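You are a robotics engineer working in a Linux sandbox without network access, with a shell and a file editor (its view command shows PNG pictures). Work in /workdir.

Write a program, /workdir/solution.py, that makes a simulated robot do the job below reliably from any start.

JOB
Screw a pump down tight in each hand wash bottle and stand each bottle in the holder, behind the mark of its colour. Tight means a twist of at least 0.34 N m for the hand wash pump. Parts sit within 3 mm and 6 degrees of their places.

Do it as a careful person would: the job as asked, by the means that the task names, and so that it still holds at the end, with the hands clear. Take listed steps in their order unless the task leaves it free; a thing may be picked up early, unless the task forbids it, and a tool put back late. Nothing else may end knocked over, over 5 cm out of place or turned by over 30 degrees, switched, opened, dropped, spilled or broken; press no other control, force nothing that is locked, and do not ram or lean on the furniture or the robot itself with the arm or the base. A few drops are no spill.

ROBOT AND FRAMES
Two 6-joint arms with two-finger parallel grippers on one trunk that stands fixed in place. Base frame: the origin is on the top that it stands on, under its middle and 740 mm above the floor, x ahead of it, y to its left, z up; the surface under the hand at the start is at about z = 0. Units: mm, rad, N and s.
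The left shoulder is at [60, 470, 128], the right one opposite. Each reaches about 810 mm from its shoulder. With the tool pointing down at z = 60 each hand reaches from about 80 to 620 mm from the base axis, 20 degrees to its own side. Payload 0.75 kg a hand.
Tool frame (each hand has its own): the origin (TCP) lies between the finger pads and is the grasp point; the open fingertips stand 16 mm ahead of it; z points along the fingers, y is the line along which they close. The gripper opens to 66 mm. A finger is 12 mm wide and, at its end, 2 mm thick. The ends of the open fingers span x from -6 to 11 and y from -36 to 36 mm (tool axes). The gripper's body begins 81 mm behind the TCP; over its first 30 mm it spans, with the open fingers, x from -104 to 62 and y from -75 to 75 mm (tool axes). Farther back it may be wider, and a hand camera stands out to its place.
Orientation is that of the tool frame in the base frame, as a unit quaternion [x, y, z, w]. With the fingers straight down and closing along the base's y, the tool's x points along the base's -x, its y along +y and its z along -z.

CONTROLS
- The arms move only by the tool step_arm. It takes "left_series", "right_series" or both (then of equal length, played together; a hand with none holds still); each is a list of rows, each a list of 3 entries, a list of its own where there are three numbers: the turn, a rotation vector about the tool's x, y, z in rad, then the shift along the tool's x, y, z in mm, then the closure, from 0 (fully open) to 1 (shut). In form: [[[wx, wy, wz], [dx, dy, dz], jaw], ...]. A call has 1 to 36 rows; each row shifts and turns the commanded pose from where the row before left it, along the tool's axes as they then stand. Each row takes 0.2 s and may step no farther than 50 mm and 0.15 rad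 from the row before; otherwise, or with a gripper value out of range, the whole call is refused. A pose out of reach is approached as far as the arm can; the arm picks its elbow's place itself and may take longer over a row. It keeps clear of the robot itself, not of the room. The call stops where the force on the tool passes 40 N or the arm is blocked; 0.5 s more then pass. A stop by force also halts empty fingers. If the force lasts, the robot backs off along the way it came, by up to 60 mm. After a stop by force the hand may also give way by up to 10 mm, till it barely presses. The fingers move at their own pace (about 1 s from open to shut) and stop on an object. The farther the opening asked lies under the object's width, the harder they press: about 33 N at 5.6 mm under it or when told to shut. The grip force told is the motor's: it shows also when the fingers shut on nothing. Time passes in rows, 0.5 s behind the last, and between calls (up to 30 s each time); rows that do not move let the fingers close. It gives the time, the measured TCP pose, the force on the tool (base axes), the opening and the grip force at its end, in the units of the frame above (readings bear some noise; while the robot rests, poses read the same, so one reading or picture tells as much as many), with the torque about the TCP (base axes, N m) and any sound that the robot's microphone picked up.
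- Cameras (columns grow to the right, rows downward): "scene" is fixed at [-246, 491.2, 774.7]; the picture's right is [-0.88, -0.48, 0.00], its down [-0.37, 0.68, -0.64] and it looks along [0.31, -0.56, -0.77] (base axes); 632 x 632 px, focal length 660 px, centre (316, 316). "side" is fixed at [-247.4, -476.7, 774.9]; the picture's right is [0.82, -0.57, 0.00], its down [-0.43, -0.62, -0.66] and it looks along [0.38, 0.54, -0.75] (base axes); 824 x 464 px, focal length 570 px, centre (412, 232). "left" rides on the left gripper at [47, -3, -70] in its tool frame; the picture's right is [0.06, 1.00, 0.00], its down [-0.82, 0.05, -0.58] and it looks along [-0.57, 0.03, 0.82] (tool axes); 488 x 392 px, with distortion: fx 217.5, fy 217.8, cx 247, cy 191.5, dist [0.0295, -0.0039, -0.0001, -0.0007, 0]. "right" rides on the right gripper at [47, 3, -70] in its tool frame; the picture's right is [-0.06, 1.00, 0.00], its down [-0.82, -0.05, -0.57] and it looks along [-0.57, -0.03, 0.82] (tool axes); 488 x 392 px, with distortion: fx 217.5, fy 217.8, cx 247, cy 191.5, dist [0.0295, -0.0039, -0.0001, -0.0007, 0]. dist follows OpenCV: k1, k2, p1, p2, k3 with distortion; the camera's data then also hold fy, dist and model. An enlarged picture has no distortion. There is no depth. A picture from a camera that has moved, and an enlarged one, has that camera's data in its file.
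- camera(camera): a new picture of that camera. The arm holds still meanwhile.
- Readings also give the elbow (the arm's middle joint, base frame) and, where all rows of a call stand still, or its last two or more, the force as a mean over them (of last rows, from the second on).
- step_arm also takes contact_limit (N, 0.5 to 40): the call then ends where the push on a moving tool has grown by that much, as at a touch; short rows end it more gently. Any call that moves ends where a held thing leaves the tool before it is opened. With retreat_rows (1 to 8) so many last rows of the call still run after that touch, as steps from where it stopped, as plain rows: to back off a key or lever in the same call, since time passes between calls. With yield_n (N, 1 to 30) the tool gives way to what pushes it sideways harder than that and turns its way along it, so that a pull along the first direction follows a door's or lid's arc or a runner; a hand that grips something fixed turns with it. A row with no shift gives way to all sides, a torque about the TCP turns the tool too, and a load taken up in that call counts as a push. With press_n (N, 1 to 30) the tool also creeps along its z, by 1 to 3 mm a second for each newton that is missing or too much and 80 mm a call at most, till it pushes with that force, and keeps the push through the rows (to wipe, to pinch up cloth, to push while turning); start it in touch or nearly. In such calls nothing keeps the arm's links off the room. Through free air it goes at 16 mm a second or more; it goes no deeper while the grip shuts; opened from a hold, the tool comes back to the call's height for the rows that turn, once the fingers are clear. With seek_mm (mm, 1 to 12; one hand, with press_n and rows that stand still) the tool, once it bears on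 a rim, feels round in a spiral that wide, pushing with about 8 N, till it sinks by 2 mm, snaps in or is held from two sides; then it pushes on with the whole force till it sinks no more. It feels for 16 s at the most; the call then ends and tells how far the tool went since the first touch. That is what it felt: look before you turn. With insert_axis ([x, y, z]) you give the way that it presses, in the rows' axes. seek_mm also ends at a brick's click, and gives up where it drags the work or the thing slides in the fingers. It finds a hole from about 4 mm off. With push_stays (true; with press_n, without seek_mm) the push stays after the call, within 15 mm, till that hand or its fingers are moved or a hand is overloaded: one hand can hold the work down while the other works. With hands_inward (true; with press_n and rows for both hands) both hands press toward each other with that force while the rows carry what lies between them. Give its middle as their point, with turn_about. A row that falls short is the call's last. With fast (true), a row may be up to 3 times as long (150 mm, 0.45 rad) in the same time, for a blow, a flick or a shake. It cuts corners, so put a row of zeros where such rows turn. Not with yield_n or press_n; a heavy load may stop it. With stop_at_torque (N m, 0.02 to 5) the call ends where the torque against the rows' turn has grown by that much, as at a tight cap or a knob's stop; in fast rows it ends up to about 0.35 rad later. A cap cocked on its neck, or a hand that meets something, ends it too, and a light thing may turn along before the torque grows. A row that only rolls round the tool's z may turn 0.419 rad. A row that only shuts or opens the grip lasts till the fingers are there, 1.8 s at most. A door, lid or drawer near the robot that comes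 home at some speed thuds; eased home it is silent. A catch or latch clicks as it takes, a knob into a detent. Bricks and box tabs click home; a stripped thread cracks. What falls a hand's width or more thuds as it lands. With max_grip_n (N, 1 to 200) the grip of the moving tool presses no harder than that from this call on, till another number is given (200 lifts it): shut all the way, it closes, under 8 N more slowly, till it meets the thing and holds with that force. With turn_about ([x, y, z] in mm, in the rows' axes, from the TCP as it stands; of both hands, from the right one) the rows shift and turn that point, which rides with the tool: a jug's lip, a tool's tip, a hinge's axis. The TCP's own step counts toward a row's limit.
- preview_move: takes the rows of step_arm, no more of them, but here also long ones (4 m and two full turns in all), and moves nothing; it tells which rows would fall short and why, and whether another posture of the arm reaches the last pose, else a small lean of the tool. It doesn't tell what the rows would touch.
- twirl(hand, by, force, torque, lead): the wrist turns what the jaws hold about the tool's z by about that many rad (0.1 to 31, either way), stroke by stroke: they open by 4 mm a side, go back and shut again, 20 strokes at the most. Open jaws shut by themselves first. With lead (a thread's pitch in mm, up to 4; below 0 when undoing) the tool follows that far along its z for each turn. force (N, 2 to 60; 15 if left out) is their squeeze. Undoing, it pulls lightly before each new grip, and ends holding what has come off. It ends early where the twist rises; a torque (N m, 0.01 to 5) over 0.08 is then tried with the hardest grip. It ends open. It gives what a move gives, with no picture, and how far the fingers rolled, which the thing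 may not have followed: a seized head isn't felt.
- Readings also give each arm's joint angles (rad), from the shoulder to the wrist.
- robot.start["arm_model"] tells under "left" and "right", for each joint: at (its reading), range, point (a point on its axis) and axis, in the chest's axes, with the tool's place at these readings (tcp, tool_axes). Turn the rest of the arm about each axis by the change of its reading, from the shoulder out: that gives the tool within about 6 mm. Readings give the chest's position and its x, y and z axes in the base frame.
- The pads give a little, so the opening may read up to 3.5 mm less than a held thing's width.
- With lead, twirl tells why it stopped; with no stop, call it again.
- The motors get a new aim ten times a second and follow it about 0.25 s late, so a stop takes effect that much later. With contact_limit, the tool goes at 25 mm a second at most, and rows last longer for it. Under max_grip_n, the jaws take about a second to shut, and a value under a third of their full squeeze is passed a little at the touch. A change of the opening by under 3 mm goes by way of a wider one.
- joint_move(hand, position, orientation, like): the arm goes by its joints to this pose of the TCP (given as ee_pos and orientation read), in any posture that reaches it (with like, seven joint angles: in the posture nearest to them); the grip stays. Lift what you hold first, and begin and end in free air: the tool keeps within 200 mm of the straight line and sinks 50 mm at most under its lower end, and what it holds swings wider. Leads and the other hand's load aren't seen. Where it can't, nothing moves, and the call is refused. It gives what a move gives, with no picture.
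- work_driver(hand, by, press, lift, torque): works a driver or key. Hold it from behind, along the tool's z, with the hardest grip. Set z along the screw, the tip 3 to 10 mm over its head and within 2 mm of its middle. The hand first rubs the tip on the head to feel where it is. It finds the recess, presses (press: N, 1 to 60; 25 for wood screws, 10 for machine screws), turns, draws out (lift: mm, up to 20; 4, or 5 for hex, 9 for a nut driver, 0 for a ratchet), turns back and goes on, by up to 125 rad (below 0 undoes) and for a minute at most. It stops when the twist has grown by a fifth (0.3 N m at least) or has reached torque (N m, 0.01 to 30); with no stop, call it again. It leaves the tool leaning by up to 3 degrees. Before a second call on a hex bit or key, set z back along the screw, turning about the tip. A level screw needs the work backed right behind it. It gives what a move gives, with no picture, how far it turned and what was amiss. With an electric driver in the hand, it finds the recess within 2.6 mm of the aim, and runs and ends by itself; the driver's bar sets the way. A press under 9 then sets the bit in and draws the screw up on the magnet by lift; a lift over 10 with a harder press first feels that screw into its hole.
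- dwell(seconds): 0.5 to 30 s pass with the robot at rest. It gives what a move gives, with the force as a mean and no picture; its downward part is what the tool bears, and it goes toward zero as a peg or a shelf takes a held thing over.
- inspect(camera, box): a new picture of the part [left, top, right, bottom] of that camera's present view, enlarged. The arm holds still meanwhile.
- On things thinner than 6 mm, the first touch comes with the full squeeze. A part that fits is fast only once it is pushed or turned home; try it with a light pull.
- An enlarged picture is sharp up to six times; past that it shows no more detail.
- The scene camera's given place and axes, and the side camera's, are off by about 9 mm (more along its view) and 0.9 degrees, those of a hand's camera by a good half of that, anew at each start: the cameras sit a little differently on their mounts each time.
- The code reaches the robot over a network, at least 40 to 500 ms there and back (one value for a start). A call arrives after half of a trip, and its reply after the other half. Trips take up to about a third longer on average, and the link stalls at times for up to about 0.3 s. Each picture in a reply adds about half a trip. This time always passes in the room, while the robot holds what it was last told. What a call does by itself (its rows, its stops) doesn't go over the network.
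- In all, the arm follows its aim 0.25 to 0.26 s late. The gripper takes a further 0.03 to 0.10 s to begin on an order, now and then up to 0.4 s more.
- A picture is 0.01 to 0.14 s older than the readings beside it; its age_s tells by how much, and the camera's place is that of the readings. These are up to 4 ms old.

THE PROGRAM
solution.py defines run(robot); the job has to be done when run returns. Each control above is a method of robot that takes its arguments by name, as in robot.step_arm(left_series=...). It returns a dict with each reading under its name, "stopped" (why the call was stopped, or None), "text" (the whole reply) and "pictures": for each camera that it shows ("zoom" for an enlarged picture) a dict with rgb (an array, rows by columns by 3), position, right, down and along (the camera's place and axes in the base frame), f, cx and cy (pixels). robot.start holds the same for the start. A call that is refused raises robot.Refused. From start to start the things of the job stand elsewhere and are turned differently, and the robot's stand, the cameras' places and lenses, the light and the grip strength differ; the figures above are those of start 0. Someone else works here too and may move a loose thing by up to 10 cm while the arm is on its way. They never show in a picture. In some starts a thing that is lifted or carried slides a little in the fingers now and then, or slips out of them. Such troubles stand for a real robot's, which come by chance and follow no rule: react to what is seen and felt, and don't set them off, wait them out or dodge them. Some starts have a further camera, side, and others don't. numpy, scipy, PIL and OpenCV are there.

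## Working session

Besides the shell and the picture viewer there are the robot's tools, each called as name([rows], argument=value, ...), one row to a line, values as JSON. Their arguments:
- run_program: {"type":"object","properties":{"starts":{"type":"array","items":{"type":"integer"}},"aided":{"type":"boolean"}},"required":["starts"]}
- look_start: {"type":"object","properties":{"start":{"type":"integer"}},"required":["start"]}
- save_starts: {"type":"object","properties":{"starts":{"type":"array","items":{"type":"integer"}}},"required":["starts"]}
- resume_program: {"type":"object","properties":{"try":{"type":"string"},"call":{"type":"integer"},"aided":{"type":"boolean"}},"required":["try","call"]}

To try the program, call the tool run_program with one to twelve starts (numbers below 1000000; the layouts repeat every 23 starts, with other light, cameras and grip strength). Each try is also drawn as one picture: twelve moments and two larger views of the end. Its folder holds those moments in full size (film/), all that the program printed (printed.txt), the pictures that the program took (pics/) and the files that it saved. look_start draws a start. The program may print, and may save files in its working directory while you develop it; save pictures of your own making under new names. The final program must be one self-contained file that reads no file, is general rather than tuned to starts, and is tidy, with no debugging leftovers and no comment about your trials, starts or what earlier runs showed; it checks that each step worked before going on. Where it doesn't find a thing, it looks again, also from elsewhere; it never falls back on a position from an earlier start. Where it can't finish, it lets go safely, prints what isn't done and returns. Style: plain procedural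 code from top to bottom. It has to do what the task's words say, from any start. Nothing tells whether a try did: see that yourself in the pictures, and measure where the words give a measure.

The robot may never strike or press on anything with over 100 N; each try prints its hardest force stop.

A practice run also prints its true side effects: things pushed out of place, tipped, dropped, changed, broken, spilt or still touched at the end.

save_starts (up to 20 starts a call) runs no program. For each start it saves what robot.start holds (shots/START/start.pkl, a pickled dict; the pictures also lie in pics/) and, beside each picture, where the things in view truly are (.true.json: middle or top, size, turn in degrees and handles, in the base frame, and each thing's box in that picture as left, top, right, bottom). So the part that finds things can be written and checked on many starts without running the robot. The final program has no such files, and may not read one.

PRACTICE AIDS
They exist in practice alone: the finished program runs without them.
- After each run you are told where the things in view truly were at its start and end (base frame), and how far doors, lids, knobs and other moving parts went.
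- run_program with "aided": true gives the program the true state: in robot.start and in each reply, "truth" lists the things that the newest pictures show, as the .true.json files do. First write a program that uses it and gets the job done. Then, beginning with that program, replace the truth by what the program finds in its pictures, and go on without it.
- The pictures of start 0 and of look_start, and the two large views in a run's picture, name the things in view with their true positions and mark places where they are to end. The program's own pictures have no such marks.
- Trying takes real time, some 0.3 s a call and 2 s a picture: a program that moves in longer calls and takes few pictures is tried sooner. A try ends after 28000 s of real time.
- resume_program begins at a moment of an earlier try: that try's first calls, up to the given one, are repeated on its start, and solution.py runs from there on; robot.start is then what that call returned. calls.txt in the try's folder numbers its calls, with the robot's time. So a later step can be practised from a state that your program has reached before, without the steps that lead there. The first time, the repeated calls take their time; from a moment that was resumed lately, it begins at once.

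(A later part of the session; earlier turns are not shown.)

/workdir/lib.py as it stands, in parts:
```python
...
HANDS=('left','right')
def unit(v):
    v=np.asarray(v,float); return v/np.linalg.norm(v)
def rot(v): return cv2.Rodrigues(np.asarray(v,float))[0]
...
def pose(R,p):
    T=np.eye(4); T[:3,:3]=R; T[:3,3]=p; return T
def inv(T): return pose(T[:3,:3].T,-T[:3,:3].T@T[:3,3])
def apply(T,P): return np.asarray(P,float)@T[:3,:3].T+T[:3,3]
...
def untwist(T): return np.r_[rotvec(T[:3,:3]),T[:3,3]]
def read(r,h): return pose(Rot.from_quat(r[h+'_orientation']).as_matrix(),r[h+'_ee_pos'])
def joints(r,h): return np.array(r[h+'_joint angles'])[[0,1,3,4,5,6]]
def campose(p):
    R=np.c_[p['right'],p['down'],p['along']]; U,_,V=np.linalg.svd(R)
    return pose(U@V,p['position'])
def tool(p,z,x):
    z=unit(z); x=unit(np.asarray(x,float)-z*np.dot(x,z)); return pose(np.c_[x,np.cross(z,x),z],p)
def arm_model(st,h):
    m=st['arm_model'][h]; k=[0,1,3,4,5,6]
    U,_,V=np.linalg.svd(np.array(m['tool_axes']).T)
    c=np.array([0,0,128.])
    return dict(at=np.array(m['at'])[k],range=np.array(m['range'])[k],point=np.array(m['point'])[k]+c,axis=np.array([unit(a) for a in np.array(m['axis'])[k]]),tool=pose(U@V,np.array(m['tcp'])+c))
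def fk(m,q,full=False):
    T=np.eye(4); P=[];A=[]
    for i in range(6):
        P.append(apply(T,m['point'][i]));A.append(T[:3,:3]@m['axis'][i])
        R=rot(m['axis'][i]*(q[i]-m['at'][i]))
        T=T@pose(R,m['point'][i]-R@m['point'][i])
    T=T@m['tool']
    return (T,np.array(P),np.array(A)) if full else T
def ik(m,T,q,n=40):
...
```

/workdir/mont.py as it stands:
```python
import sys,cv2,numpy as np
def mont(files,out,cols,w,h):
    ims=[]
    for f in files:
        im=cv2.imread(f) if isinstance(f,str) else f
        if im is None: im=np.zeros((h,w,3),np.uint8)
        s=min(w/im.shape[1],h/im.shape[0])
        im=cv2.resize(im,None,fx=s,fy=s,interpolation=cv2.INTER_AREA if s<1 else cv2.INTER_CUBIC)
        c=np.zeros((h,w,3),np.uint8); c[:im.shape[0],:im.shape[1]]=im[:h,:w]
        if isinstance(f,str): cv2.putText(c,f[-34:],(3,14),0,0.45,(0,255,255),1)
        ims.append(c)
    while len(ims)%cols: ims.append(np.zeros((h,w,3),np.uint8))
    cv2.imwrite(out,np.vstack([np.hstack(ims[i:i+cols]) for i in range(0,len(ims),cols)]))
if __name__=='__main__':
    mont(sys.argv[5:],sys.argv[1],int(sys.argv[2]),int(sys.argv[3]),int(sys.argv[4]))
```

```bash
cd /workdir; cat $(ls -d runs/* | tail -1)/printed.txt
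```

```text
[0, 0, 0] [0, 0, -20]x3 [-1.3  1.5 61.1] [-0.34 -0.34 -0.  ] F [-2.6, 4.9, -3.6] [-0.04, 0.04, -0.03] t 1.4 fk [-0.08  0.12 -0.11  0.06  0.01  0.15]
[0, 0, 0] [0, 0, 20]x3 [ 1.3 -1.6 -4.4] [0.35 0.23 0.11] F [4.4, -4.1, 1.8] [0.01, 0.0, -0.03] t 2.9 fk [ 0.07 -0.02  0.    0.09 -0.09 -0.07]
[0, 0, 0] [0, 0, -20]x3 [-1.3  1.3 58.4] [-0.12 -0.23 -0.  ] F [-2.5, 4.7, -3.7] [-0.04, 0.03, -0.01] t 4.4 fk [-0.01 -0.01 -0.15 -0.36  0.28 -0.14]
[0, 0, 0] [0, 0, 20]x3 [ 0.9 -1.2 -5.7] [0.35 0.23 0.11] F [3.7, -5.2, 2.2] [0.03, 0.04, -0.05] t 5.9 fk [-0.05 -0.07 -0.01 -0.08  0.42  0.04]
[0, 0, 0] [0, 0, -20]x3 [-0.9  1.1 58.9] [-0.12 -0.23 -0.  ] F [-3.2, 4.2, -4.0] [-0.06, 0.0, -0.03] t 7.4 fk [-0.05  0.03 -0.15 -0.1   0.31 -0.36]
[0, 0, 0] [0, 0, 20]x3 [ 2.2 -2.7 -3.9] [ 0.34  0.23 -0.  ] F [3.5, -5.2, 1.6] [0.0, 0.04, -0.02] t 8.9 fk [-0.09 -0.04 -0.12 -0.18  0.18 -0.15]
[0, 0, 0] [20, 0, 0]x3 [-57.8  -1.9  -1.2] [ 0.23 -0.11 -0.12] F [2.5, -4.1, 3.2] [0.02, 0.05, -0.07] t 10.5 fk [ 0.02 -0.09 -0.12 -0.34  0.08 -0.04]
[0, 0, 0] [-20, 0, 0]x3 [-3.5  1.2 -0.2] [ 0.   -0.23  0.11] F [-3.7, 3.9, -2.5] [-0.01, -0.02, 0.04] t 12.1 fk [ 0.1  -0.02  0.05  0.28 -0.05 -0.02]
[0, 0, 0] [20, 0, 0]x3 [-57.5   0.   -0.9] [ 0.23 -0.23 -0.12] F [3.5, -3.3, 1.8] [0.01, 0.03, -0.01] t 13.5 fk [ 0.02  0.03 -0.12 -0.25  0.04 -0.21]
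[0, 0, 0] [-20, 0, 0]x3 [-2.5  2.4  1. ] [ 0.   -0.23  0.23] F [-2.4, 4.6, -3.8] [-0.08, -0.02, 0.02] t 15.0 fk [-0.08  0.13 -0.01  0.17  0.04  0.52]
[0, 0, 0] [0, 20, 0]x3 [ 0.  56.6 -0.2] [0.12 0.11 0.23] F [4.3, -3.4, 1.5] [0.04, 0.01, 0.03] t 16.5 fk [ 0.07 -0.07 -0.   -0.5   0.12 -0.18]
[0, 0, 0] [0, -20, 0]x3 [-1.3  3.8  1.2] [-0.   -0.23 -0.12] F [-3.0, 4.5, -2.5] [0.01, 0.01, -0.02] t 17.9 fk [ 0.01  0.07 -0.12 -0.11  0.13 -0.12]
[0, 0, 0] [0, 20, 0]x3 [-1.  57.2 -0.5] [0.12 0.11 0.11] F [3.7, -3.4, 2.3] [0.0, 0.03, 0.04] t 19.4 fk [ 0.11 -0.11 -0.06 -0.29 -0.31 -0.51]
[0, 0, 0] [0, -20, 0]x3 [-1.9  3.4  1.2] [-0.   -0.23 -0.  ] F [-3.5, 3.2, -2.5] [-0.04, 0.0, -0.06] t 20.9 fk [ 0.06  0.03 -0.01 -0.21 -0.18  0.17]
[0, 0, 0] [0, 0, -1]x1 [-0.9  2.4  2.2] [-0.   -0.23 -0.  ] F [-2.8, 4.6, -2.6] [-0.07, -0.02, 0.0] t 22.0 fk [ 0.06  0.03 -0.01  0.06 -0.08 -0.29]
[0, 0, 0] [0, 0, -1]x1 [-1.   2.4  2.7] [ 0.11 -0.11 -0.12] F [-3.2, 3.1, -3.0] [-0.05, -0.01, -0.03] t 23.1 fk [ 0.08 -0.02 -0.12  0.26  0.29 -0.38]
[0, 0, 0] [0, 0, -1]x1 [-0.7  2.   4.1] [-0.   -0.23 -0.12] F [-3.0, 3.6, -3.0] [-0.07, -0.01, -0.03] t 24.1 fk [ 0.06  0.03 -0.12  0.07  0.08 -0.22]
[0, 0, 0] [0, 0, -1]x1 [-1.   2.1  4.5] [-0.   -0.11 -0.12] F [-2.8, 3.7, -2.8] [-0.06, 0.0, -0.04] t 25.2 fk [-0.08  0.02 -0.13 -0.24 -0.03  0.71]
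[0, 0, 0] [0, 0, -1]x1 [-1.   2.2  4.9] [ 0.11 -0.11 -0.12] F [-2.3, 3.9, -2.8] [-0.06, -0.05, -0.01] t 26.3 fk [ 0.04  0.02 -0.12 -0.19 -0.08  0.52]
[0, 0, 0] [0, 0, -1]x1 [-0.5  1.7  6.9] [-0.   -0.23 -0.  ] F [-2.9, 3.5, -2.5] [-0.06, 0.0, -0.05] t 27.4 fk [ 0.01  0.06 -0.01  0.11  0.17 -0.02]
[0, 0, 0] [0, 0, 1]x1 [-0.3  1.4  7. ] [-0.12 -0.23 -0.  ] F [-2.4, 2.0, -0.5] [0.0, 0.01, -0.01] t 28.4 fk [ 0.08 -0.08 -0.01 -0.14 -0.08 -0.5 ]
[0, 0, 0] [0, 0, 1]x1 [0.3 0.7 6.9] [-0.35 -0.34 -0.12] F [0.9, -0.6, 1.1] [0.05, 0.06, -0.03] t 29.5 fk [ 0.03 -0.11 -0.13 -0.04 -0.01 -0.59]
[0, 0, 0] [0, 0, 1]x1 [0.6 0.3 6.4] [-0.46 -0.46 -0.12] F [1.0, -1.5, 1.7] [0.05, 0.04, -0.04] t 30.6 fk [-0.04 -0.03 -0.13  0.08  0.17 -0.49]
[0, 0, 0] [0, 0, 1]x1 [1.  0.1 5.1] [-0.46 -0.46 -0.12] F [0.9, -1.1, 1.7] [0.01, 0.03, 0.0] t 31.6 fk [ 0.04 -0.1  -0.13  0.16 -0.03 -0.9 ]
[0, 0, 0] [0, 0, 1]x1 [ 0.8 -0.2  4.2] [-0.46 -0.46 -0.12] F [1.0, -0.8, 1.7] [0.01, 0.01, -0.03] t 32.7 fk [-0.09  0.   -0.12 -0.18  0.09  0.53]
[0, 0, 0] [0, 0, 1]x1 [ 1.3 -0.4  3. ] [-0.46 -0.46 -0.12] F [0.6, -2.1, 1.8] [0.03, 0.01, -0.03] t 33.8 fk [-0.04 -0.03 -0.12  0.15  0.09 -0.07]
[0, 0, 0] [1, 0, 0]x1 [0.8 0.1 1.9] [-0.35 -0.46 -0.12] F [1.9, -1.4, 2.0] [0.05, 0.04, -0.03] t 34.8 fk [ 0.03  0.   -0.12 -0.29 -0.33 -0.28]
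[0, 0, 0] [1, 0, 0]x1 [0.5 0.4 0.8] [-0.23 -0.34 -0.  ] F [2.3, -2.2, 1.0] [0.0, 0.05, -0.05] t 35.9 fk [-0.04  0.03 -0.07 -0.22 -0.18  0.4 ]
[0, 0, 0] [1, 0, 0]x1 [-0.1 -0.1  0.3] [-0.12 -0.34 -0.  ] F [2.6, -2.5, 1.9] [0.01, -0.03, -0.07] t 37.0 fk [ 0.03  0.07 -0.12 -0.39  0.19  0.19]
[0, 0, 0] [1, 0, 0]x1 [-1.1 -0.3 -0.2] [-0.12 -0.23 -0.  ] F [2.5, -2.7, 2.5] [0.04, 0.02, -0.09] t 38.0 fk [-0.06  0.02 -0.01  0.13 -0.41  0.28]
[0, 0, 0] [1, 0, 0]x1 [-2.8 -0.5 -3.3] [ 0.23 -0.   -0.  ] F [3.9, -4.3, 2.4] [-0.02, 0.04, -0.06] t 39.1 fk [ 0.1  -0.07 -0.01  0.1  -0.13 -0.4 ]
[0, 0, 0] [1, 0, 0]x1 [-2.9 -0.5 -3.3] [ 0.23 -0.   -0.  ] F [2.9, -3.5, 1.1] [0.07, 0.04, -0.05] t 40.3 fk [ 0.06 -0.03 -0.01  0.1  -0.   -0.11]
[0, 0, 0] [0, 1, 0]x1 [-3.  -0.4 -3.3] [ 0.23 -0.   -0.  ] F [2.8, -3.6, 1.4] [-0.03, -0.02, -0.04] t 41.4 fk [ 0.06 -0.03 -0.01  0.   -0.1  -0.11]
[0, 0, 0] [0, 1, 0]x1 [-3.7  0.3 -5. ] [ 0.34  0.11 -0.  ] F [4.2, -4.4, 1.8] [0.04, 0.06, -0.01] t 42.4 fk [-0.01 -0.   -0.01 -0.13 -0.09 -0.17]
[0, 0, 0] [0, 1, 0]x1 [-4.   0.7 -4.1] [ 0.23  0.11 -0.  ] F [3.8, -4.6, 1.6] [0.03, 0.02, -0.03] t 43.5 fk [-0.03 -0.08 -0.01  0.05  0.12 -0.35]
[0, 0, 0] [0, 1, 0]x1 [-4.5  1.2 -4. ] [ 0.23 -0.   -0.  ] F [3.4, -4.4, 1.8] [0.0, -0.02, -0.01] t 44.6 fk [-0.03  0.04 -0.01  0.03  0.23 -0.02]
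[0, 0, 0] [0, 1, 0]x1 [-5.2  1.9 -3.9] [ 0.23  0.11 -0.  ] F [3.9, -4.7, 1.4] [0.04, 0.03, 0.01] t 45.6 fk [-0.12 -0.   -0.01 -0.11  0.23  0.41]
[0, 0, 0] [0, 1, 0]x1 [-6.   2.9 -2.7] [ 0.23 -0.   -0.  ] F [3.0, -5.1, 1.2] [-0.02, 0.01, 0.03] t 46.7 fk [-0.03  0.04 -0.01 -0.26  0.06  0.41]
[0, 0.01, 0] [0, 0, 0]x1 [-5.7  3.3 -2.7] [0.   0.23 0.  ] F [3.4, -4.2, 0.8] [0.02, -0.06, 0.06] t 47.8 fk [-0.03 -0.08 -0.1  -0.17  0.13 -0.42]
[0, 0.01, 0] [0, 0, 0]x1 [-8.   5.5 -2.3] [0.35 1.14 0.01] F [-1.7, 2.0, -1.2] [-0.02, -0.06, 0.03] t 48.8 fk [-0.04  0.03 -0.03 -0.22  0.21 -0.14]
[0, 0.01, 0] [0, 0, 0]x1 [-8.8  6.5 -1.6] [0.35 1.72 0.01] F [-2.8, 2.2, -2.2] [-0.01, -0.06, 0.02] t 49.9 fk [-0.05 -0.02 -0.04 -0.16  0.06  0.18]
[0, 0.01, 0] [0, 0, 0]x1 [-8.7  6.7 -0.2] [0.12 1.95 0.13] F [-2.9, 4.1, -2.4] [-0.03, -0.06, 0.04] t 51.0 fk [ 0.02  0.03 -0.04 -0.27  0.01 -0.24]
[0, 0.01, 0] [0, 0, 0]x1 [-7.8  6.9  0.8] [0.13 2.75 0.25] F [-3.5, 3.9, -2.0] [-0.02, -0.07, 0.09] t 52.1 fk [ 0.08  0.   -0.   -0.1   0.06 -0.01]
[0, 0.01, 0] [0, 0, 0]x1 [-9.   7.2  0.8] [0.24 3.09 0.26] F [-4.1, 4.3, -2.7] [-0.02, -0.05, 0.04] t 53.2 fk [-0.05  0.08  0.03 -0.2   0.19  0.12]
[0, -0.01, 0] [0, 0, 0]x1 [-8.5  7.   0.9] [0.01 3.32 0.26] F [-1.5, 2.0, -1.2] [0.01, 0.08, 0.02] t 54.4 fk [-0.04 -0.04  0.   -0.27  0.38 -0.09]
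[0, -0.01, 0] [0, 0, 0]x1 [-6.5  7.2  1.2] [0.01 2.63 0.37] F [-0.9, 1.1, -0.9] [0.03, 0.07, 0.0] t 55.4 fk [ 0.02  0.08  0.06 -0.25 -0.03  0.34]
[0, -0.01, 0] [0, 0, 0]x1 [-4.8  6.9  0.9] [0.12 1.94 0.36] F [0.4, 0.7, 0.0] [0.03, 0.04, -0.02] t 56.5 fk [ 0.11  0.12 -0.01 -0.15 -0.2   0.17]
[0, -0.01, 0] [0, 0, 0]x1 [-3.1  5.5 -0.6] [-0.11  1.26  0.36] F [2.6, -3.1, 2.2] [-0.02, 0.06, -0.06] t 57.6 fk [-0.05  0.08 -0.04 -0.09  0.04  0.28]
[0, -0.01, 0] [0, 0, 0]x1 [-3.1  4.9 -2.5] [0.01 0.91 0.35] F [3.1, -3.7, 2.0] [0.0, 0.05, -0.04] t 58.7 fk [-0.1   0.04 -0.03 -0.25 -0.    0.5 ]
[0, -0.01, 0] [0, 0, 0]x1 [-3.3  5.5 -3.1] [0.   0.34 0.35] F [3.9, -3.3, 1.9] [-0.03, 0.04, -0.05] t 59.8 fk [-0.09  0.09 -0.02 -0.16 -0.03  0.59]
[0, 0, 0.1] [0, 0, 0]x1 [-3.7  6.1 -3.2] [ 0.08  0.5  -5.04] F [1.8, -1.9, -0.5] [-0.06, -0.01, 0.03] t 60.9 fk [ 0.01 -0.06 -0.04 -0.45  0.15 -0.36]
[0, 0, 0.1] [0, 0, 0]x1 [-4.2  5.8 -2.8] [ -0.07   0.45 -10.79] F [1.4, -2.2, 0.0] [-0.03, 0.02, -0.02] t 62.0 fk [-0.   -0.01  0.05  0.19 -0.45 -0.18]
[0, 0, 0.1] [0, 0, 0]x1 [-4.7  6.1 -2.7] [  0.13   0.62 -16.33] F [1.1, -1.3, -0.6] [0.0, 0.01, 0.05] t 63.1 fk [ 0.11 -0.09  0.05 -0.08 -0.41 -0.1 ]
[0, 0, -0.3] [0, 0, 0]x1 [-4.7  6.2 -2.6] [ 0.34  0.23 -0.11] F [-0.3, -0.2, -0.2] [-0.01, -0.03, -0.04] t 64.2 fk [ 0.07 -0.02  0.06  0.03 -0.48 -0.  ]
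{'stopped': None, 'text': 'left hand would fall short: row 2 (row 2: joint 5 at its end (1 is at the shoulder); short by 588.0 mm and 0.0 rad; no clear posture reaches the last pose from here)', 'left hand would fall short': 'row 2 (row 2: joint 5 at its end (1 is at the shoulder); short by 588.0 mm and 0.0 rad; no clear posture reaches the last pose from here)', 'pictures': {}}
turn+shift [-7.   6.5 39.9] [0.13 5.15 0.27] F [-3.1, 3.5, -2.5] [0.02, 0.0, 0.02] t 65.6 fk [-0.04  0.11 -0.03  0.41 -0.01 -0.21]
[ -0.     0.09  -0.     7.6    7.17 -39.67]
dict_keys(['stopped', 'text', 'taken', 'pictures']) taken
```

```bash
cd /workdir; cat >> lib.py <<'E'
def project(p,X,T=None):
    T=campose(p) if T is None else T
    c=(np.atleast_2d(X)-T[:3,3])@T[:3,:3]
    x=c[:,0]/c[:,2];y=c[:,1]/c[:,2]
    if 'dist' in p:
        k1,k2,p1,p2,k3=p['dist']; r=x*x+y*y; g=1+k1*r+k2*r*r
        x,y=x*g+2*p1*x*y+p2*(r+2*x*x),y*g+p1*(r+2*y*y)+2*p2*x*y
    return np.c_[p['cx']+p['f']*x,p['cy']+p.get('fy',p['f'])*y]
E
cat > t.py <<'E'
from lib import *
from mont import mont
import json
ims=[]
for s,c in[(13,'scene'),(7,'scene'),(4,'scene'),(29,'scene')]:
    st=pickle.load(open(f'shots/{s}/start.pkl','rb')); p=st['pictures'][c]
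    im=cv2.resize(np.clip(p['rgb'][...,::-1]*1.6,0,255).astype(np.uint8),None,fx=1.5,fy=1.5,interpolation=cv2.INTER_CUBIC)
    def line(P,col): cv2.polylines(im,[(project(p,P)*1.5).astype(np.int32)],False,col,1)
    for z in range(0,900,100):
        a=np.linspace(0,6.3,30); line(np.c_[20*np.cos(a),20*np.sin(a),z+0*a],(0,255,0))
    line(np.c_[45*np.cos(a),45*np.sin(a),0*a],(0,255,0))
    for x in(-100,300,600,700): line([[x,-700,0],[x,700,0]],(0,255,255))
    for y in(-700,700): line([[-100,y,0],[700,y,0]],(0,255,255))
    for h in HANDS:
        m=arm_model(st,h); T,P,A=fk(m,joints(st,h),True); line(np.r_[P,[T[:3,3]]],(0,0,255))
    for t in json.load(open(f'shots/{s}/pics/000_scene.true.json'))['things']:
        if 'leaf' in t['name']:
            R=rot([0,0,np.radians(t['yaw'])]); S=np.array(t['size'])/2
            line(np.array([[-1,-1,-1],[1,-1,-1],[1,1,-1],[-1,1,-1],[-1,-1,-1],[-1,1,1],[1,1,1],[1,-1,-1]])*S@R.T+t['centre'],(255,0,255))
    ims.append(im)
mont(ims,'v/a.png',2,948,948)
E
python3 t.py
```

```text
(no output)
```

View /workdir/v/a.png

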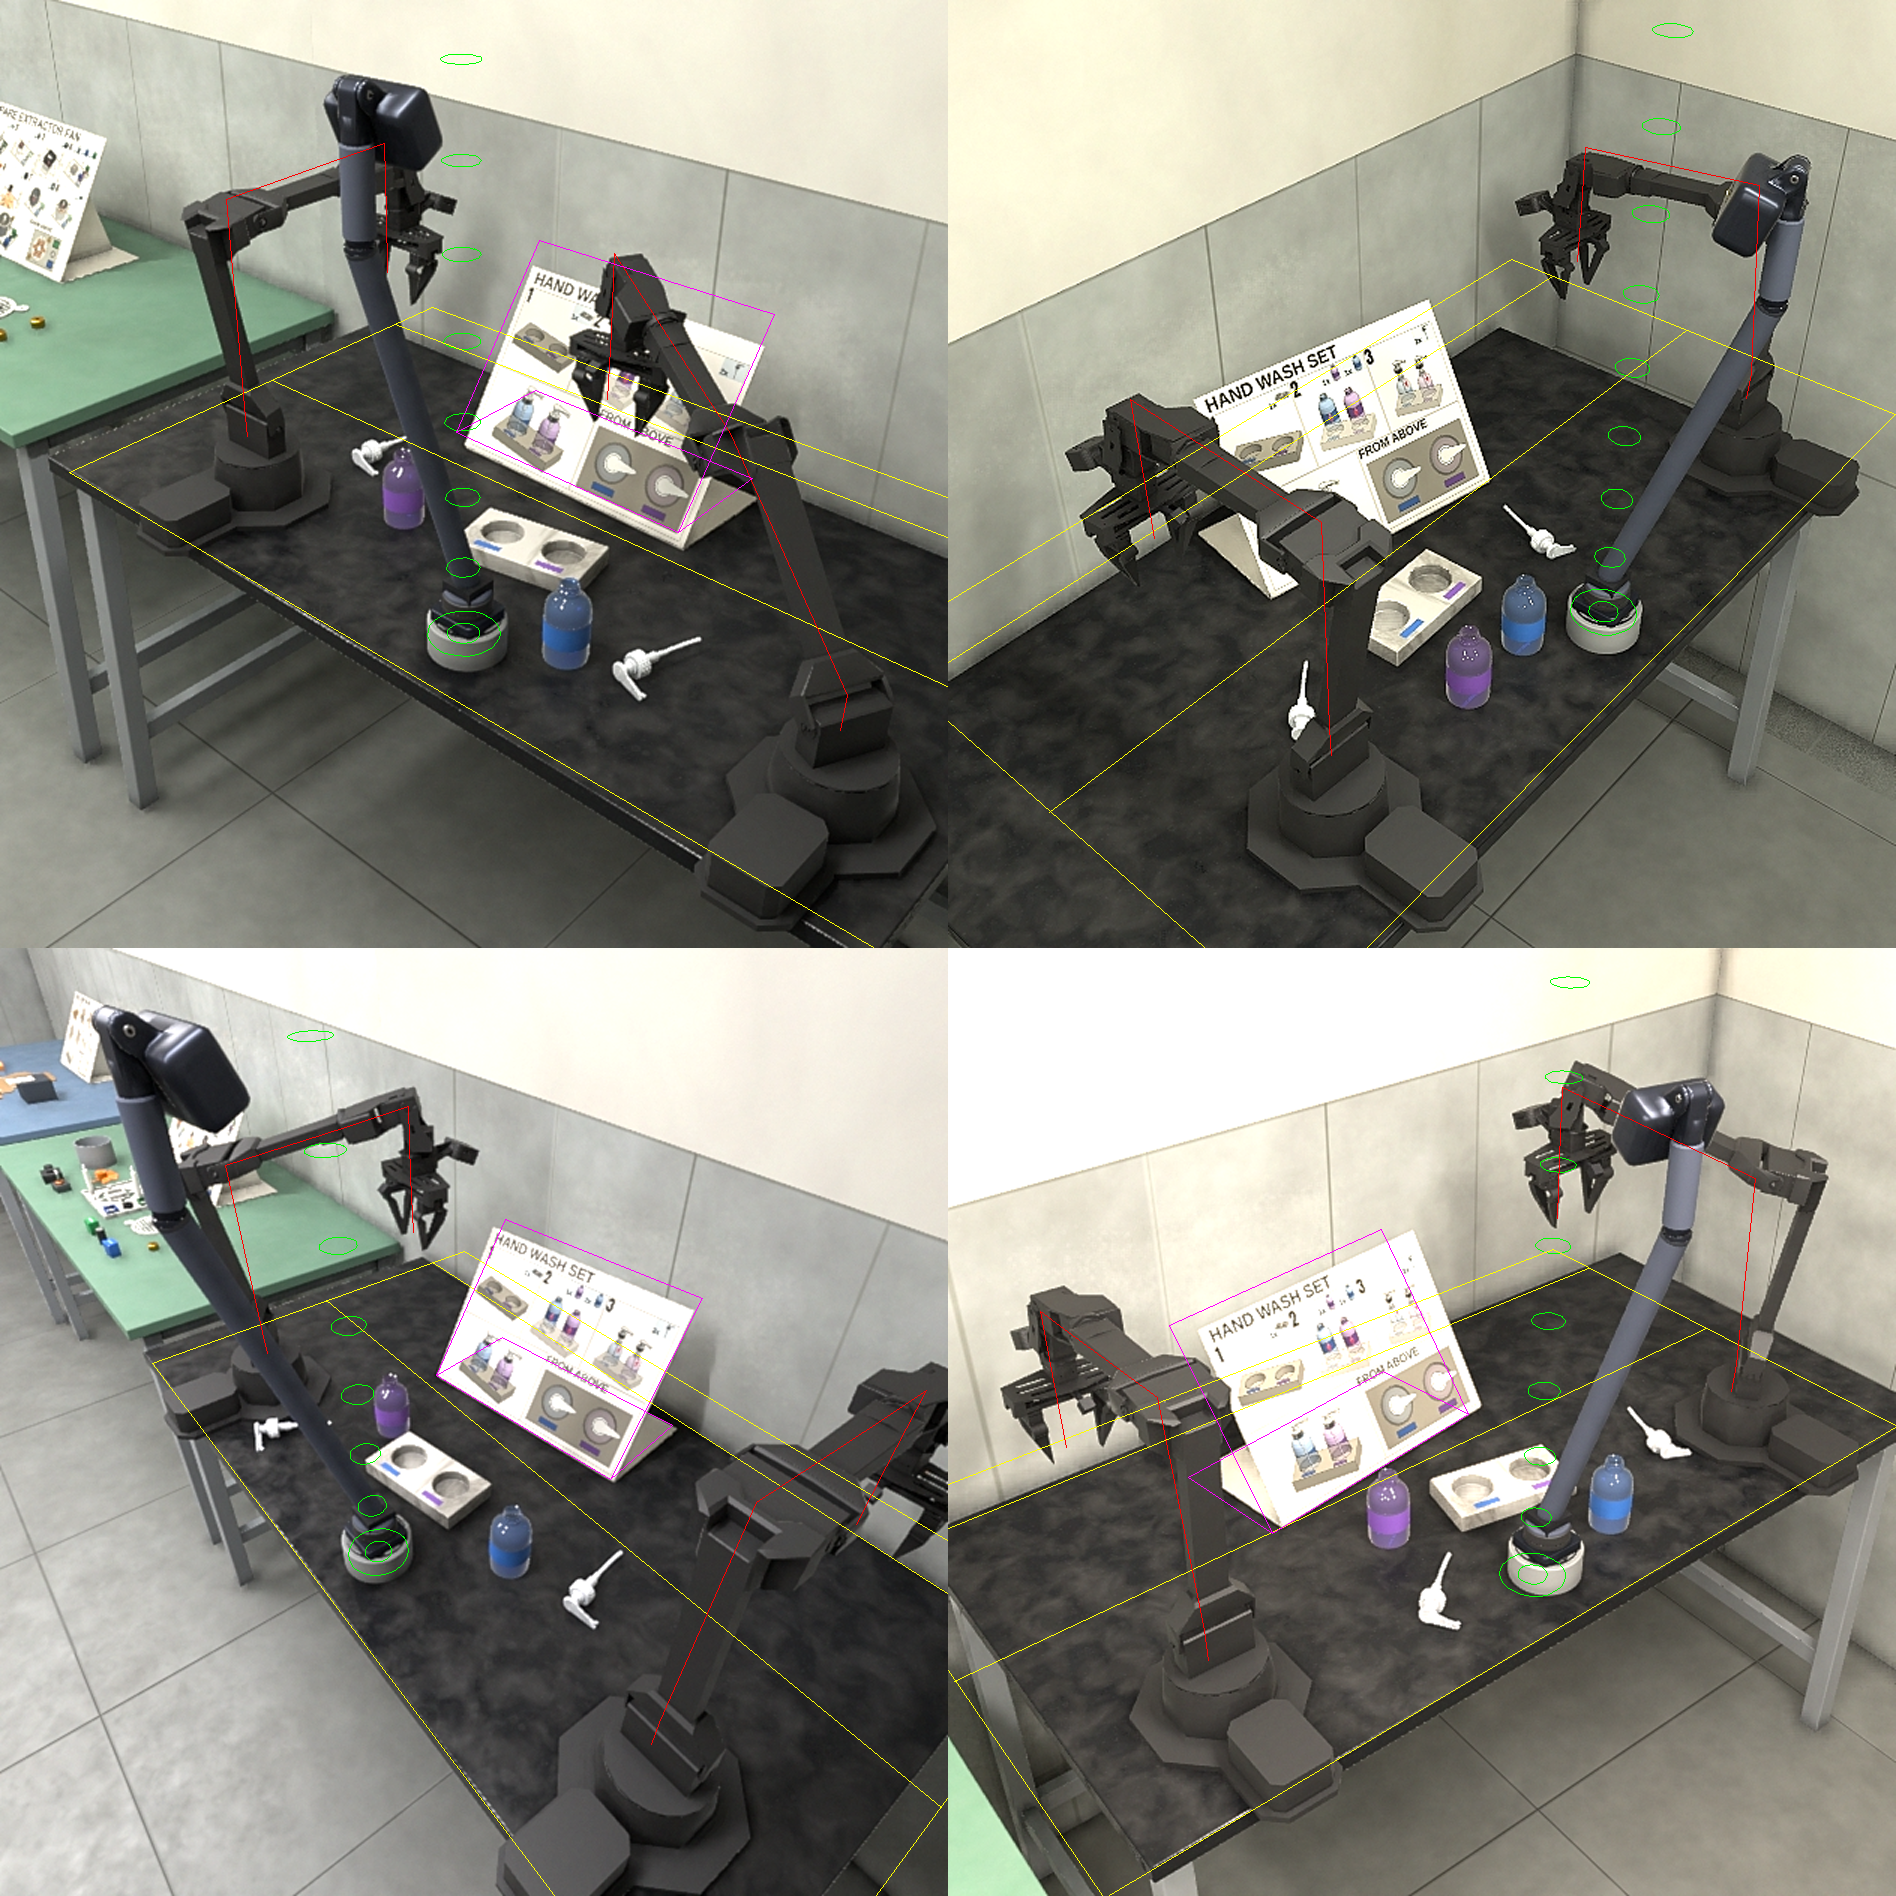

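```bash
cd /workdir; cat >> lib.py <<'E'
def triangulate(obs):
    A=np.zeros((3,3));b=np.zeros(3)
    for p,uv in obs:
        T=campose(p); d=unit(T[:3,:3]@[(uv[0]-p['cx'])/p['f'],(uv[1]-p['cy'])/p['f'],1]); M=np.eye(3)-np.outer(d,d); A+=M;b+=M@T[:3,3]
    return np.linalg.solve(A,b)
def zoom(robot,p,cam,X,size):
    c=project(p,X)[0]; z=(np.array(X)-p['position'])@p['along']; h=size/2*p['f']/z
    H,W=p['rgb'].shape[:2]
    box=[int(max(0,c[0]-h)),int(max(0,c[1]-h)),int(min(W,c[0]+h)),int(min(H,c[1]+h))]
    return robot.inspect(camera=cam,box=box)['pictures']['zoom']
def jmove(robot,h,T,q=None):
    kw={} if q is None else dict(like=[float(v) for v in np.insert(q,2,0)])
    return robot.joint_move(hand=h,position=T[:3,3].tolist(),orientation=Rot.from_matrix(T[:3,:3]).as_quat().tolist(),**kw)
E
cat > t.py <<'E'
from lib import *
P=[pickle.load(open(f'shots/{s}/start.pkl','rb'))['pictures']['scene'] for s in(13,7,4,29)]
for uv in ([(358,252),(825,305),(172,270),(727,287)],[(466,575),(662,578),(372,550),(595,572)],[(410,125),(795,200),(200,120),(700,175)]):
    print(triangulate([(p,np.array(u)/1.5) for p,u in zip(P,uv)]))
E
python3 t.py
cat > solution.py <<'E'
import sys; sys.path.insert(0,'/workdir')
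from lib import *
def run(robot):
    s=robot.start
    r=jmove(robot,'right',tool([330,-450,330],[0,0,-1],[-1,0,0]))
    p=s['pictures']['scene']
    a=np.array(p['along']); 
    X=np.array([150,230,230.])
    right=np.array(p['right']); down=np.array(p['down'])
    for k,(z,x,jaw) in enumerate([(right,down,0),(right,a,0),(right,a,1),(right,-a,0),(down,right,0),(down,-right,0)]):
        try:
            r=jmove(robot,'left',tool(X+70*z,z,x))
        except robot.Refused as e:
            print(k,e); continue
        r=robot.step_arm(left_series=[[[0,0,0],[0,0,0],jaw]])
        print(k,r['text'][:330])
        T=read(r,'left')
        z=zoom(robot,p,'scene',apply(T,[0,0,-70]),280)
        pickle.dump((r,z),open(f'g{k}.pkl','wb'))
E
```

```text
[-160.21   -6.52  562.27]
[-2.59  3.83 91.74]
[-103.1   -13.02  669.64]
```

run_program(starts=[3])

```text
start 3: the program ran to its end; ended at 29 s after 19 calls; force stops 0; side effects: none; picture: runs/007_start3/film.png
truly, at the start (base frame, mm): bottle holder middle [206.0, 40.0, 14.0], turned -84.0 degrees; hand wash bottle middle [193.0, -127.0, 56.0], turned -25.0 degrees; hand wash bottle middle [-3.0, 130.0, 56.0], turned -90.0 degrees; hand wash pump middle [204.0, 215.0, 11.0], turned -80.0 degrees; hand wash pump middle [175.0, -272.0, 11.0], turned -62.0 degrees; hand wash leaflet middle [421.0, -9.0, 133.0], turned -88.0 degrees
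truly, at the end (base frame, mm): bottle holder middle [206.0, 40.0, 14.0], turned -84.0 degrees; hand wash bottle middle [193.0, -127.0, 56.0], turned -25.0 degrees; hand wash bottle middle [-3.0, 130.0, 56.0], turned -90.0 degrees; hand wash pump middle [204.0, 215.0, 11.0], turned -80.0 degrees; hand wash pump middle [175.0, -272.0, 11.0], turned -62.0 degrees; hand wash leaflet middle [421.0, -9.0, 133.0], turned -88.0 degrees
0 time_s: 5.8
left_ee_pos: [85.9, 200.9, 225.7]
left_orientation: [-0.553, -0.442, 0.681, 0.186]
left_contact_force: [1.6, -1.2, 0.0]
left_mean force: [1.13, -1.43, -0.21]
left_torque: [0.1, 0.0, 0.0]
left_grip_width: 65.8
left_grip_force: 0.1
left_joint angles: [0.738, 0.003, 0.0, 2.304, 1.272, 1.88, -1.415]
left_elbow: [103.3, 4
1 time_s: 9.7
left_ee_pos: [86.1, 201.4, 225.7]
left_orientation: [0.703, -0.079, -0.613, 0.351]
left_contact_force: [0.6, -0.7, -0.5]
left_mean force: [0.1, -0.49, -0.4]
left_torque: [0.03, 0.0, 0.04]
left_grip_width: 65.8
left_grip_force: 0.0
left_joint angles: [0.735, 0.003, 0.0, 2.306, 1.271, 1.881, -2.99]
left_elbow: [103.3, 
2 time_s: 13.2
left_ee_pos: [86.0, 201.3, 225.6]
left_orientation: [0.703, -0.079, -0.613, 0.351]
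left_contact_force: [0.8, -1.8, -1.6]
left_mean force: [1.07, -1.45, -0.63]
left_torque: [0.02, -0.06, 0.07]
left_grip_width: 0.0
left_grip_force: 22.5
left_joint angles: [0.735, 0.002, 0.0, 2.306, 1.271, 1.881, -2.99]
left_elbow: [10
3 time_s: 19.0
left_ee_pos: [85.9, 201.6, 225.8]
left_orientation: [0.081, 0.703, -0.352, -0.612]
left_contact_force: [-0.2, -1.4, -0.6]
left_mean force: [0.28, -0.39, -0.31]
left_torque: [-0.02, -0.03, 0.07]
left_grip_width: 66.2
left_grip_force: 0.0
left_joint angles: [0.735, 0.002, 0.0, 2.307, 1.271, 1.883, 0.147]
left_elbow: [
4 time_s: 23.1
left_ee_pos: [127.2, 283.3, 184.1]
left_orientation: [-0.182, 0.874, 0.44, -0.094]
left_contact_force: [-0.9, 2.8, -0.7]
left_mean force: [-1.04, 3.43, -0.62]
left_torque: [-0.06, 0.07, -0.03]
left_grip_width: 66.2
left_grip_force: 0.0
left_joint angles: [1.194, 0.08, 0.0, 1.899, 0.037, 2.094, 1.604]
left_elbow: [88
5 time_s: 28.1
left_ee_pos: [127.6, 282.8, 183.9]
left_orientation: [0.874, 0.187, -0.09, -0.44]
left_contact_force: [-0.8, 1.8, -0.6]
left_mean force: [-0.89, 1.71, -0.98]
left_torque: [-0.01, -0.06, 0.06]
left_grip_width: 66.2
left_grip_force: 0.1
left_joint angles: [1.196, 0.082, 0.0, 1.897, 0.033, 2.094, -1.525]
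left_elbow: [8
```

```bash
cd /workdir; D=$(ls -d runs/* | tail -1); ls $D $D/pics; cat > t.py <<'E'
from lib import *
from mont import mont
import glob,sys
ims=[]
for f in sorted(glob.glob(sys.argv[1]+'/g*.pkl')):
    r,p=pickle.load(open(f,'rb')); T=read(r,'left')
    im=np.clip(255*(p['rgb'][...,::-1]/255.*2)**0.7,0,255).astype(np.uint8).copy()
    def line(P,col): cv2.polylines(im,[(project(p,apply(T,P))).astype(np.int32)],False,col,1)
    for z in range(-200,21,20):
        line([[-100,0,z],[60,0,z]],(0,255,0)); line([[0,-80,z],[0,80,z]],(0,0,255))
    for x in range(-100,61,20): line([[x,0,-200],[x,0,20]],(0,255,0))
    for x in range(-80,81,20): line([[0,x,-200],[0,x,20]],(0,0,255))
    im0=np.clip(255*(p['rgb'][...,::-1]/255.*2)**0.7,0,255).astype(np.uint8)
    ims.append(cv2.addWeighted(im,0.35,im0,0.65,0))
mont(ims,'v/a.png',3,632,632)
E
python3 t.py $D
```

```text
runs/007_start3:
calls.txt
film
film.png
g0.pkl
g1.pkl
g2.pkl
g3.pkl
g4.pkl
g5.pkl
pics
printed.txt
solution.py

runs/007_start3/pics:
000_left.json
000_left.png
000_right.json
000_right.png
000_scene.json
000_scene.png
000_side.json
000_side.png
005_zoom.json
005_zoom.png
008_zoom.json
008_zoom.png
012_zoom.json
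012_zoom.png
016_zoom.json
016_zoom.png
020_zoom.json
020_zoom.png
023_zoom.json
023_zoom.png
```

View /workdir/v/a.png

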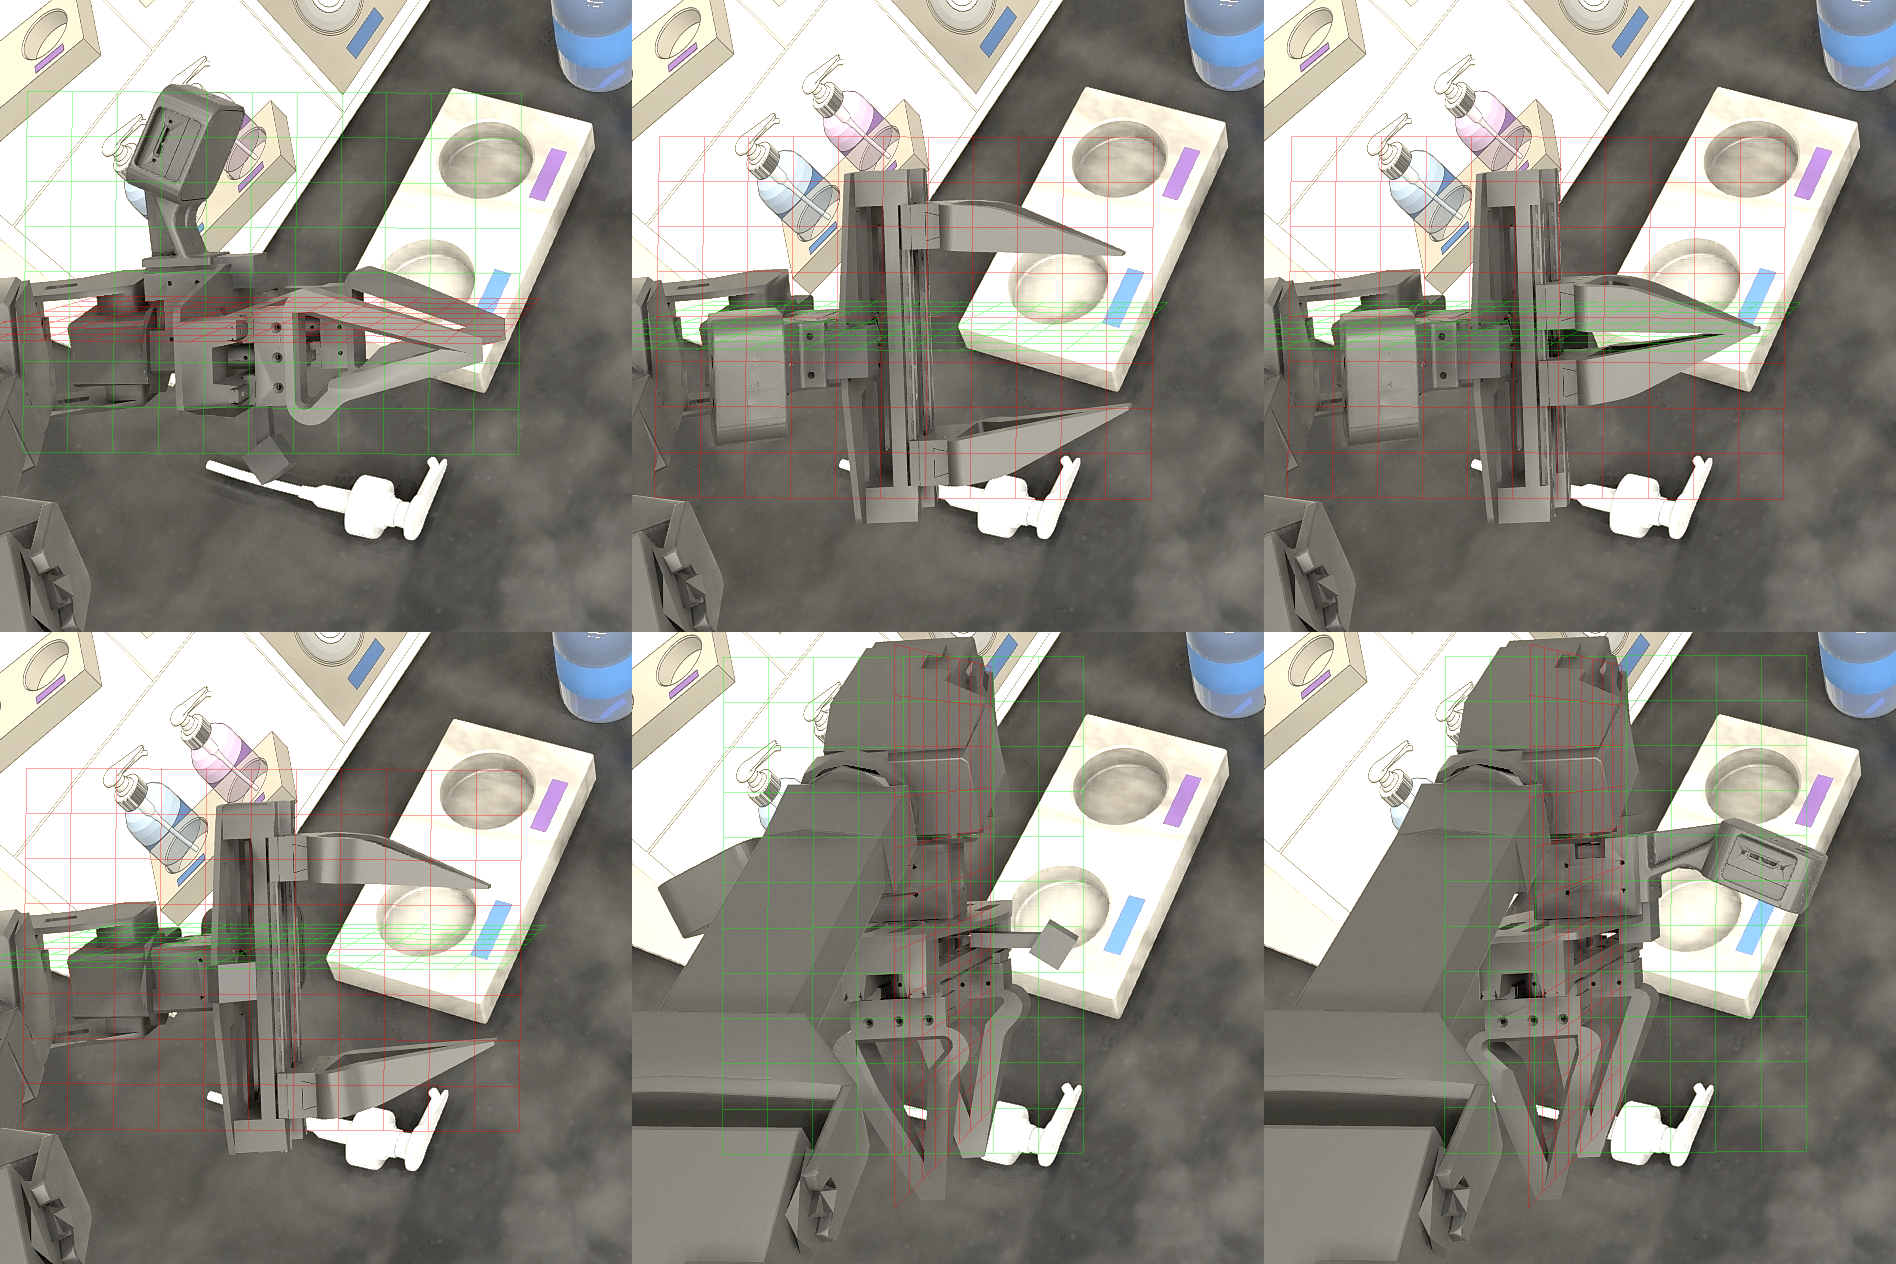

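```bash
cd /workdir; cat >> lib.py <<'E'

def hand_spheres(width=66):
    S=[]
    for s in(-1,1):
        y=width/2
        S+=[(1,s*(y+2),11,6),(1,s*(y+5),0,8),(1,s*(y+9),-14,12)]
        for x in(-1,1): S+=[(x*10,s*(y+14),-30,11),(x*17,s*(y+18),-46,12),(x*21,s*(y+20),-60,12)]
    for y in(-60,-30,0,30,60): S+=[(-8,y,-88,22),(10,y,-88,22)]
    S+=[(52,0,-80,13),(0,0,-125,32),(0,0,-165,35),(0,0,-200,38),(-42,0,-122,20),(-78,12,-120,29),(-78,-12,-120,29)]
    return np.array(S,float)
def arm_spheres(m,q,width=66,load=None):
    T,P,A=fk(m,q,True)
    H=hand_spheres(width)
    if load is not None: H=np.r_[H,load]
    out=[np.c_[apply(T,H[:,:3]),H[:,3]]]
    corner=P[2]-60*np.cross(A[1],unit(P[2]-P[1]))
    for a,b,r,t in((P[1],P[2],40,np.linspace(0.4,1,4)),(P[2],P[4],36,np.linspace(0.1,0.9,7))):
        out.append(np.c_[a+np.outer(t,b-a),np.full(len(t),r)])
    out.append(np.c_[[corner],[45]])
    return np.vstack(out)
def seg_dist(P,a,b):
    a=np.array(a,float);d=np.array(b,float)-a
    t=np.clip((P-a)@d/(d@d),0,1); return np.linalg.norm(P-a-np.outer(t,d),axis=1)
def box_dist(P,T,half):
    d=np.abs((P-T[:3,3])@T[:3,:3])-half
    return np.linalg.norm(np.maximum(d,0),axis=1)+np.minimum(d.max(1),0)
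def cyl_dist(P,xy,r,top):
    d=np.c_[np.linalg.norm(P[:,:2]-xy,axis=1)-r,P[:,2]-top]
    return np.linalg.norm(np.maximum(d,0),axis=1)+np.minimum(d.max(1),0)
def truth_world(tr):
    W=[lambda P:P[:,2],lambda P:seg_dist(P,[0,0,90],[-160,0,560])-22,lambda P:cyl_dist(P,[0,0],47,95),lambda P:640-P[:,0],
       lambda P:cyl_dist(P,[60,470],75,100),lambda P:cyl_dist(P,[60,-470],75,100)]
    for t in tr:
        T=pose(rot([0,0,np.radians(t['yaw'])]),t['centre'])
        if 'holder' in t['name']: W.append(lambda P,T=T:box_dist(P,T,[95,50,14]))
        elif 'bottle' in t['name']: W.append(lambda P,T=T:cyl_dist(P,T[:2,3],29,112))
        elif 'pump' in t['name']: W.append(lambda P,T=T:box_dist(P,T,[30,64,21]))
        elif 'leaflet' in t['name']:
            def f(P,T=T):
                L=(P-T[:3,3])@T[:3,:3]; n=unit([0,-265,160])
                return np.maximum(box_dist(P,T,[210,97,133]),(L-[0,-97,-133])@n)
            W.append(f)
    return W
def clearance(S,W,other=None):
    c=min((f(S[:,:3])-S[:,3]).min() for f in W)
    if other is not None:
        c=min(c,(np.linalg.norm(S[:,None,:3]-other[None,:,:3],axis=2)-S[:,None,3]-other[None,:,3]).min())
    return c
def jpath(m,qa,qb,mm=40,rad=0.13):
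    n=1
    while True:
        Q=[qa+(qb-qa)*t for t in np.linspace(0,1,n+1)]; T=[fk(m,q) for q in Q]
        D=np.array([untwist(inv(a)@b) for a,b in zip(T,T[1:])])
        k=max(np.linalg.norm(D[:,3:],axis=1).max()/mm,np.linalg.norm(D[:,:3],axis=1).max()/rad,np.abs(qb-qa).max()/n/0.2)
        if k<=1: return Q,T
        n=int(np.ceil(n*k))
def send(robot,h,Ts,jaw,**kw):
    rows=[[d[:3].tolist(),d[3:].tolist(),jaw] for d in(untwist(inv(a)@b) for a,b in zip(Ts,Ts[1:]))]
    for i in range(0,len(rows),36):
        r=robot.step_arm(**{h+'_series':rows[i:i+36]},**kw)
        if r['stopped']: print('STOPPED',r['stopped']); break
    return r
CAM={'left':tool([47.3,-2.9,-70.8],[-0.574,0.035,0.818],[0.0605,0.998,0]),'right':tool([47.2,2.6,-70.4],[-0.574,-0.034,0.818],[-0.06,0.998,0])}
E
cat > solution.py <<'E'
import sys; sys.path.insert(0,'/workdir')
from lib import *
def run(robot):
    s=robot.start; tr=s['truth']; W=truth_world(tr)
    H=[t for t in tr if 'holder' in t['name']][0]
    rng=np.random.default_rng(1)
    data=[]
    park={h:tool([300,sg*470,300],[0,0,-1],[-1,0,0]) for h,sg in zip(HANDS,(1,-1))}
    for h in HANDS:
        T=read(s,h); T[2,3]=330; jmove(robot,h,T); r=jmove(robot,h,park[h])
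    for h in HANDS:
        m=arm_model(s,h); q0,ok=ik(m,park[h],joints(r,h)); q=q0
        n=0
        while n<30:
            tilt=rng.uniform(0,1.3); az=rng.uniform(0,6.3)
            z=np.array([np.sin(tilt)*np.cos(az),np.sin(tilt)*np.sin(az),-np.cos(tilt)])
            T=tool([0,0,0],z,rng.normal(size=3)); C=T@CAM[h]
            d=C[:3,:3]@unit([rng.uniform(-.2,.2),rng.uniform(-.45,-0.15),1])
            if d[2]>-0.55: continue
            T[:3,3]=np.array(H['centre'])-d*rng.uniform(170,300)-C[:3,3]
            q1,ok=ik(m,T,q0)
            if not ok or q1[4]<0.35 or (np.minimum(q1-m['range'][:,0],m['range'][:,1]-q1)<0.1).any(): continue
            Q,Ts=jpath(m,q,q1)
            if min(clearance(arm_spheres(m,x),W) for x in Q)<30 or min(clearance(arm_spheres(m,x),W) for x in jpath(m,q1,q0)[0])<30: continue
            r=send(robot,h,Ts+[Ts[-1]]*2,0); qp=q; q=q1; n+=1
            p=robot.camera(camera=h)['pictures'][h]
            data.append(dict(h=h,r={k:v for k,v in r.items() if k!='pictures'},p=p,q=q,qp=qp))
            print(h,n,q,(joints(r,h)-q)*1000,np.sign(q-qp))
        r=send(robot,h,jpath(m,q,q0)[1],0)
    pickle.dump((s,data),open('cal.pkl','wb'))
E
```

```text
(no output)
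```

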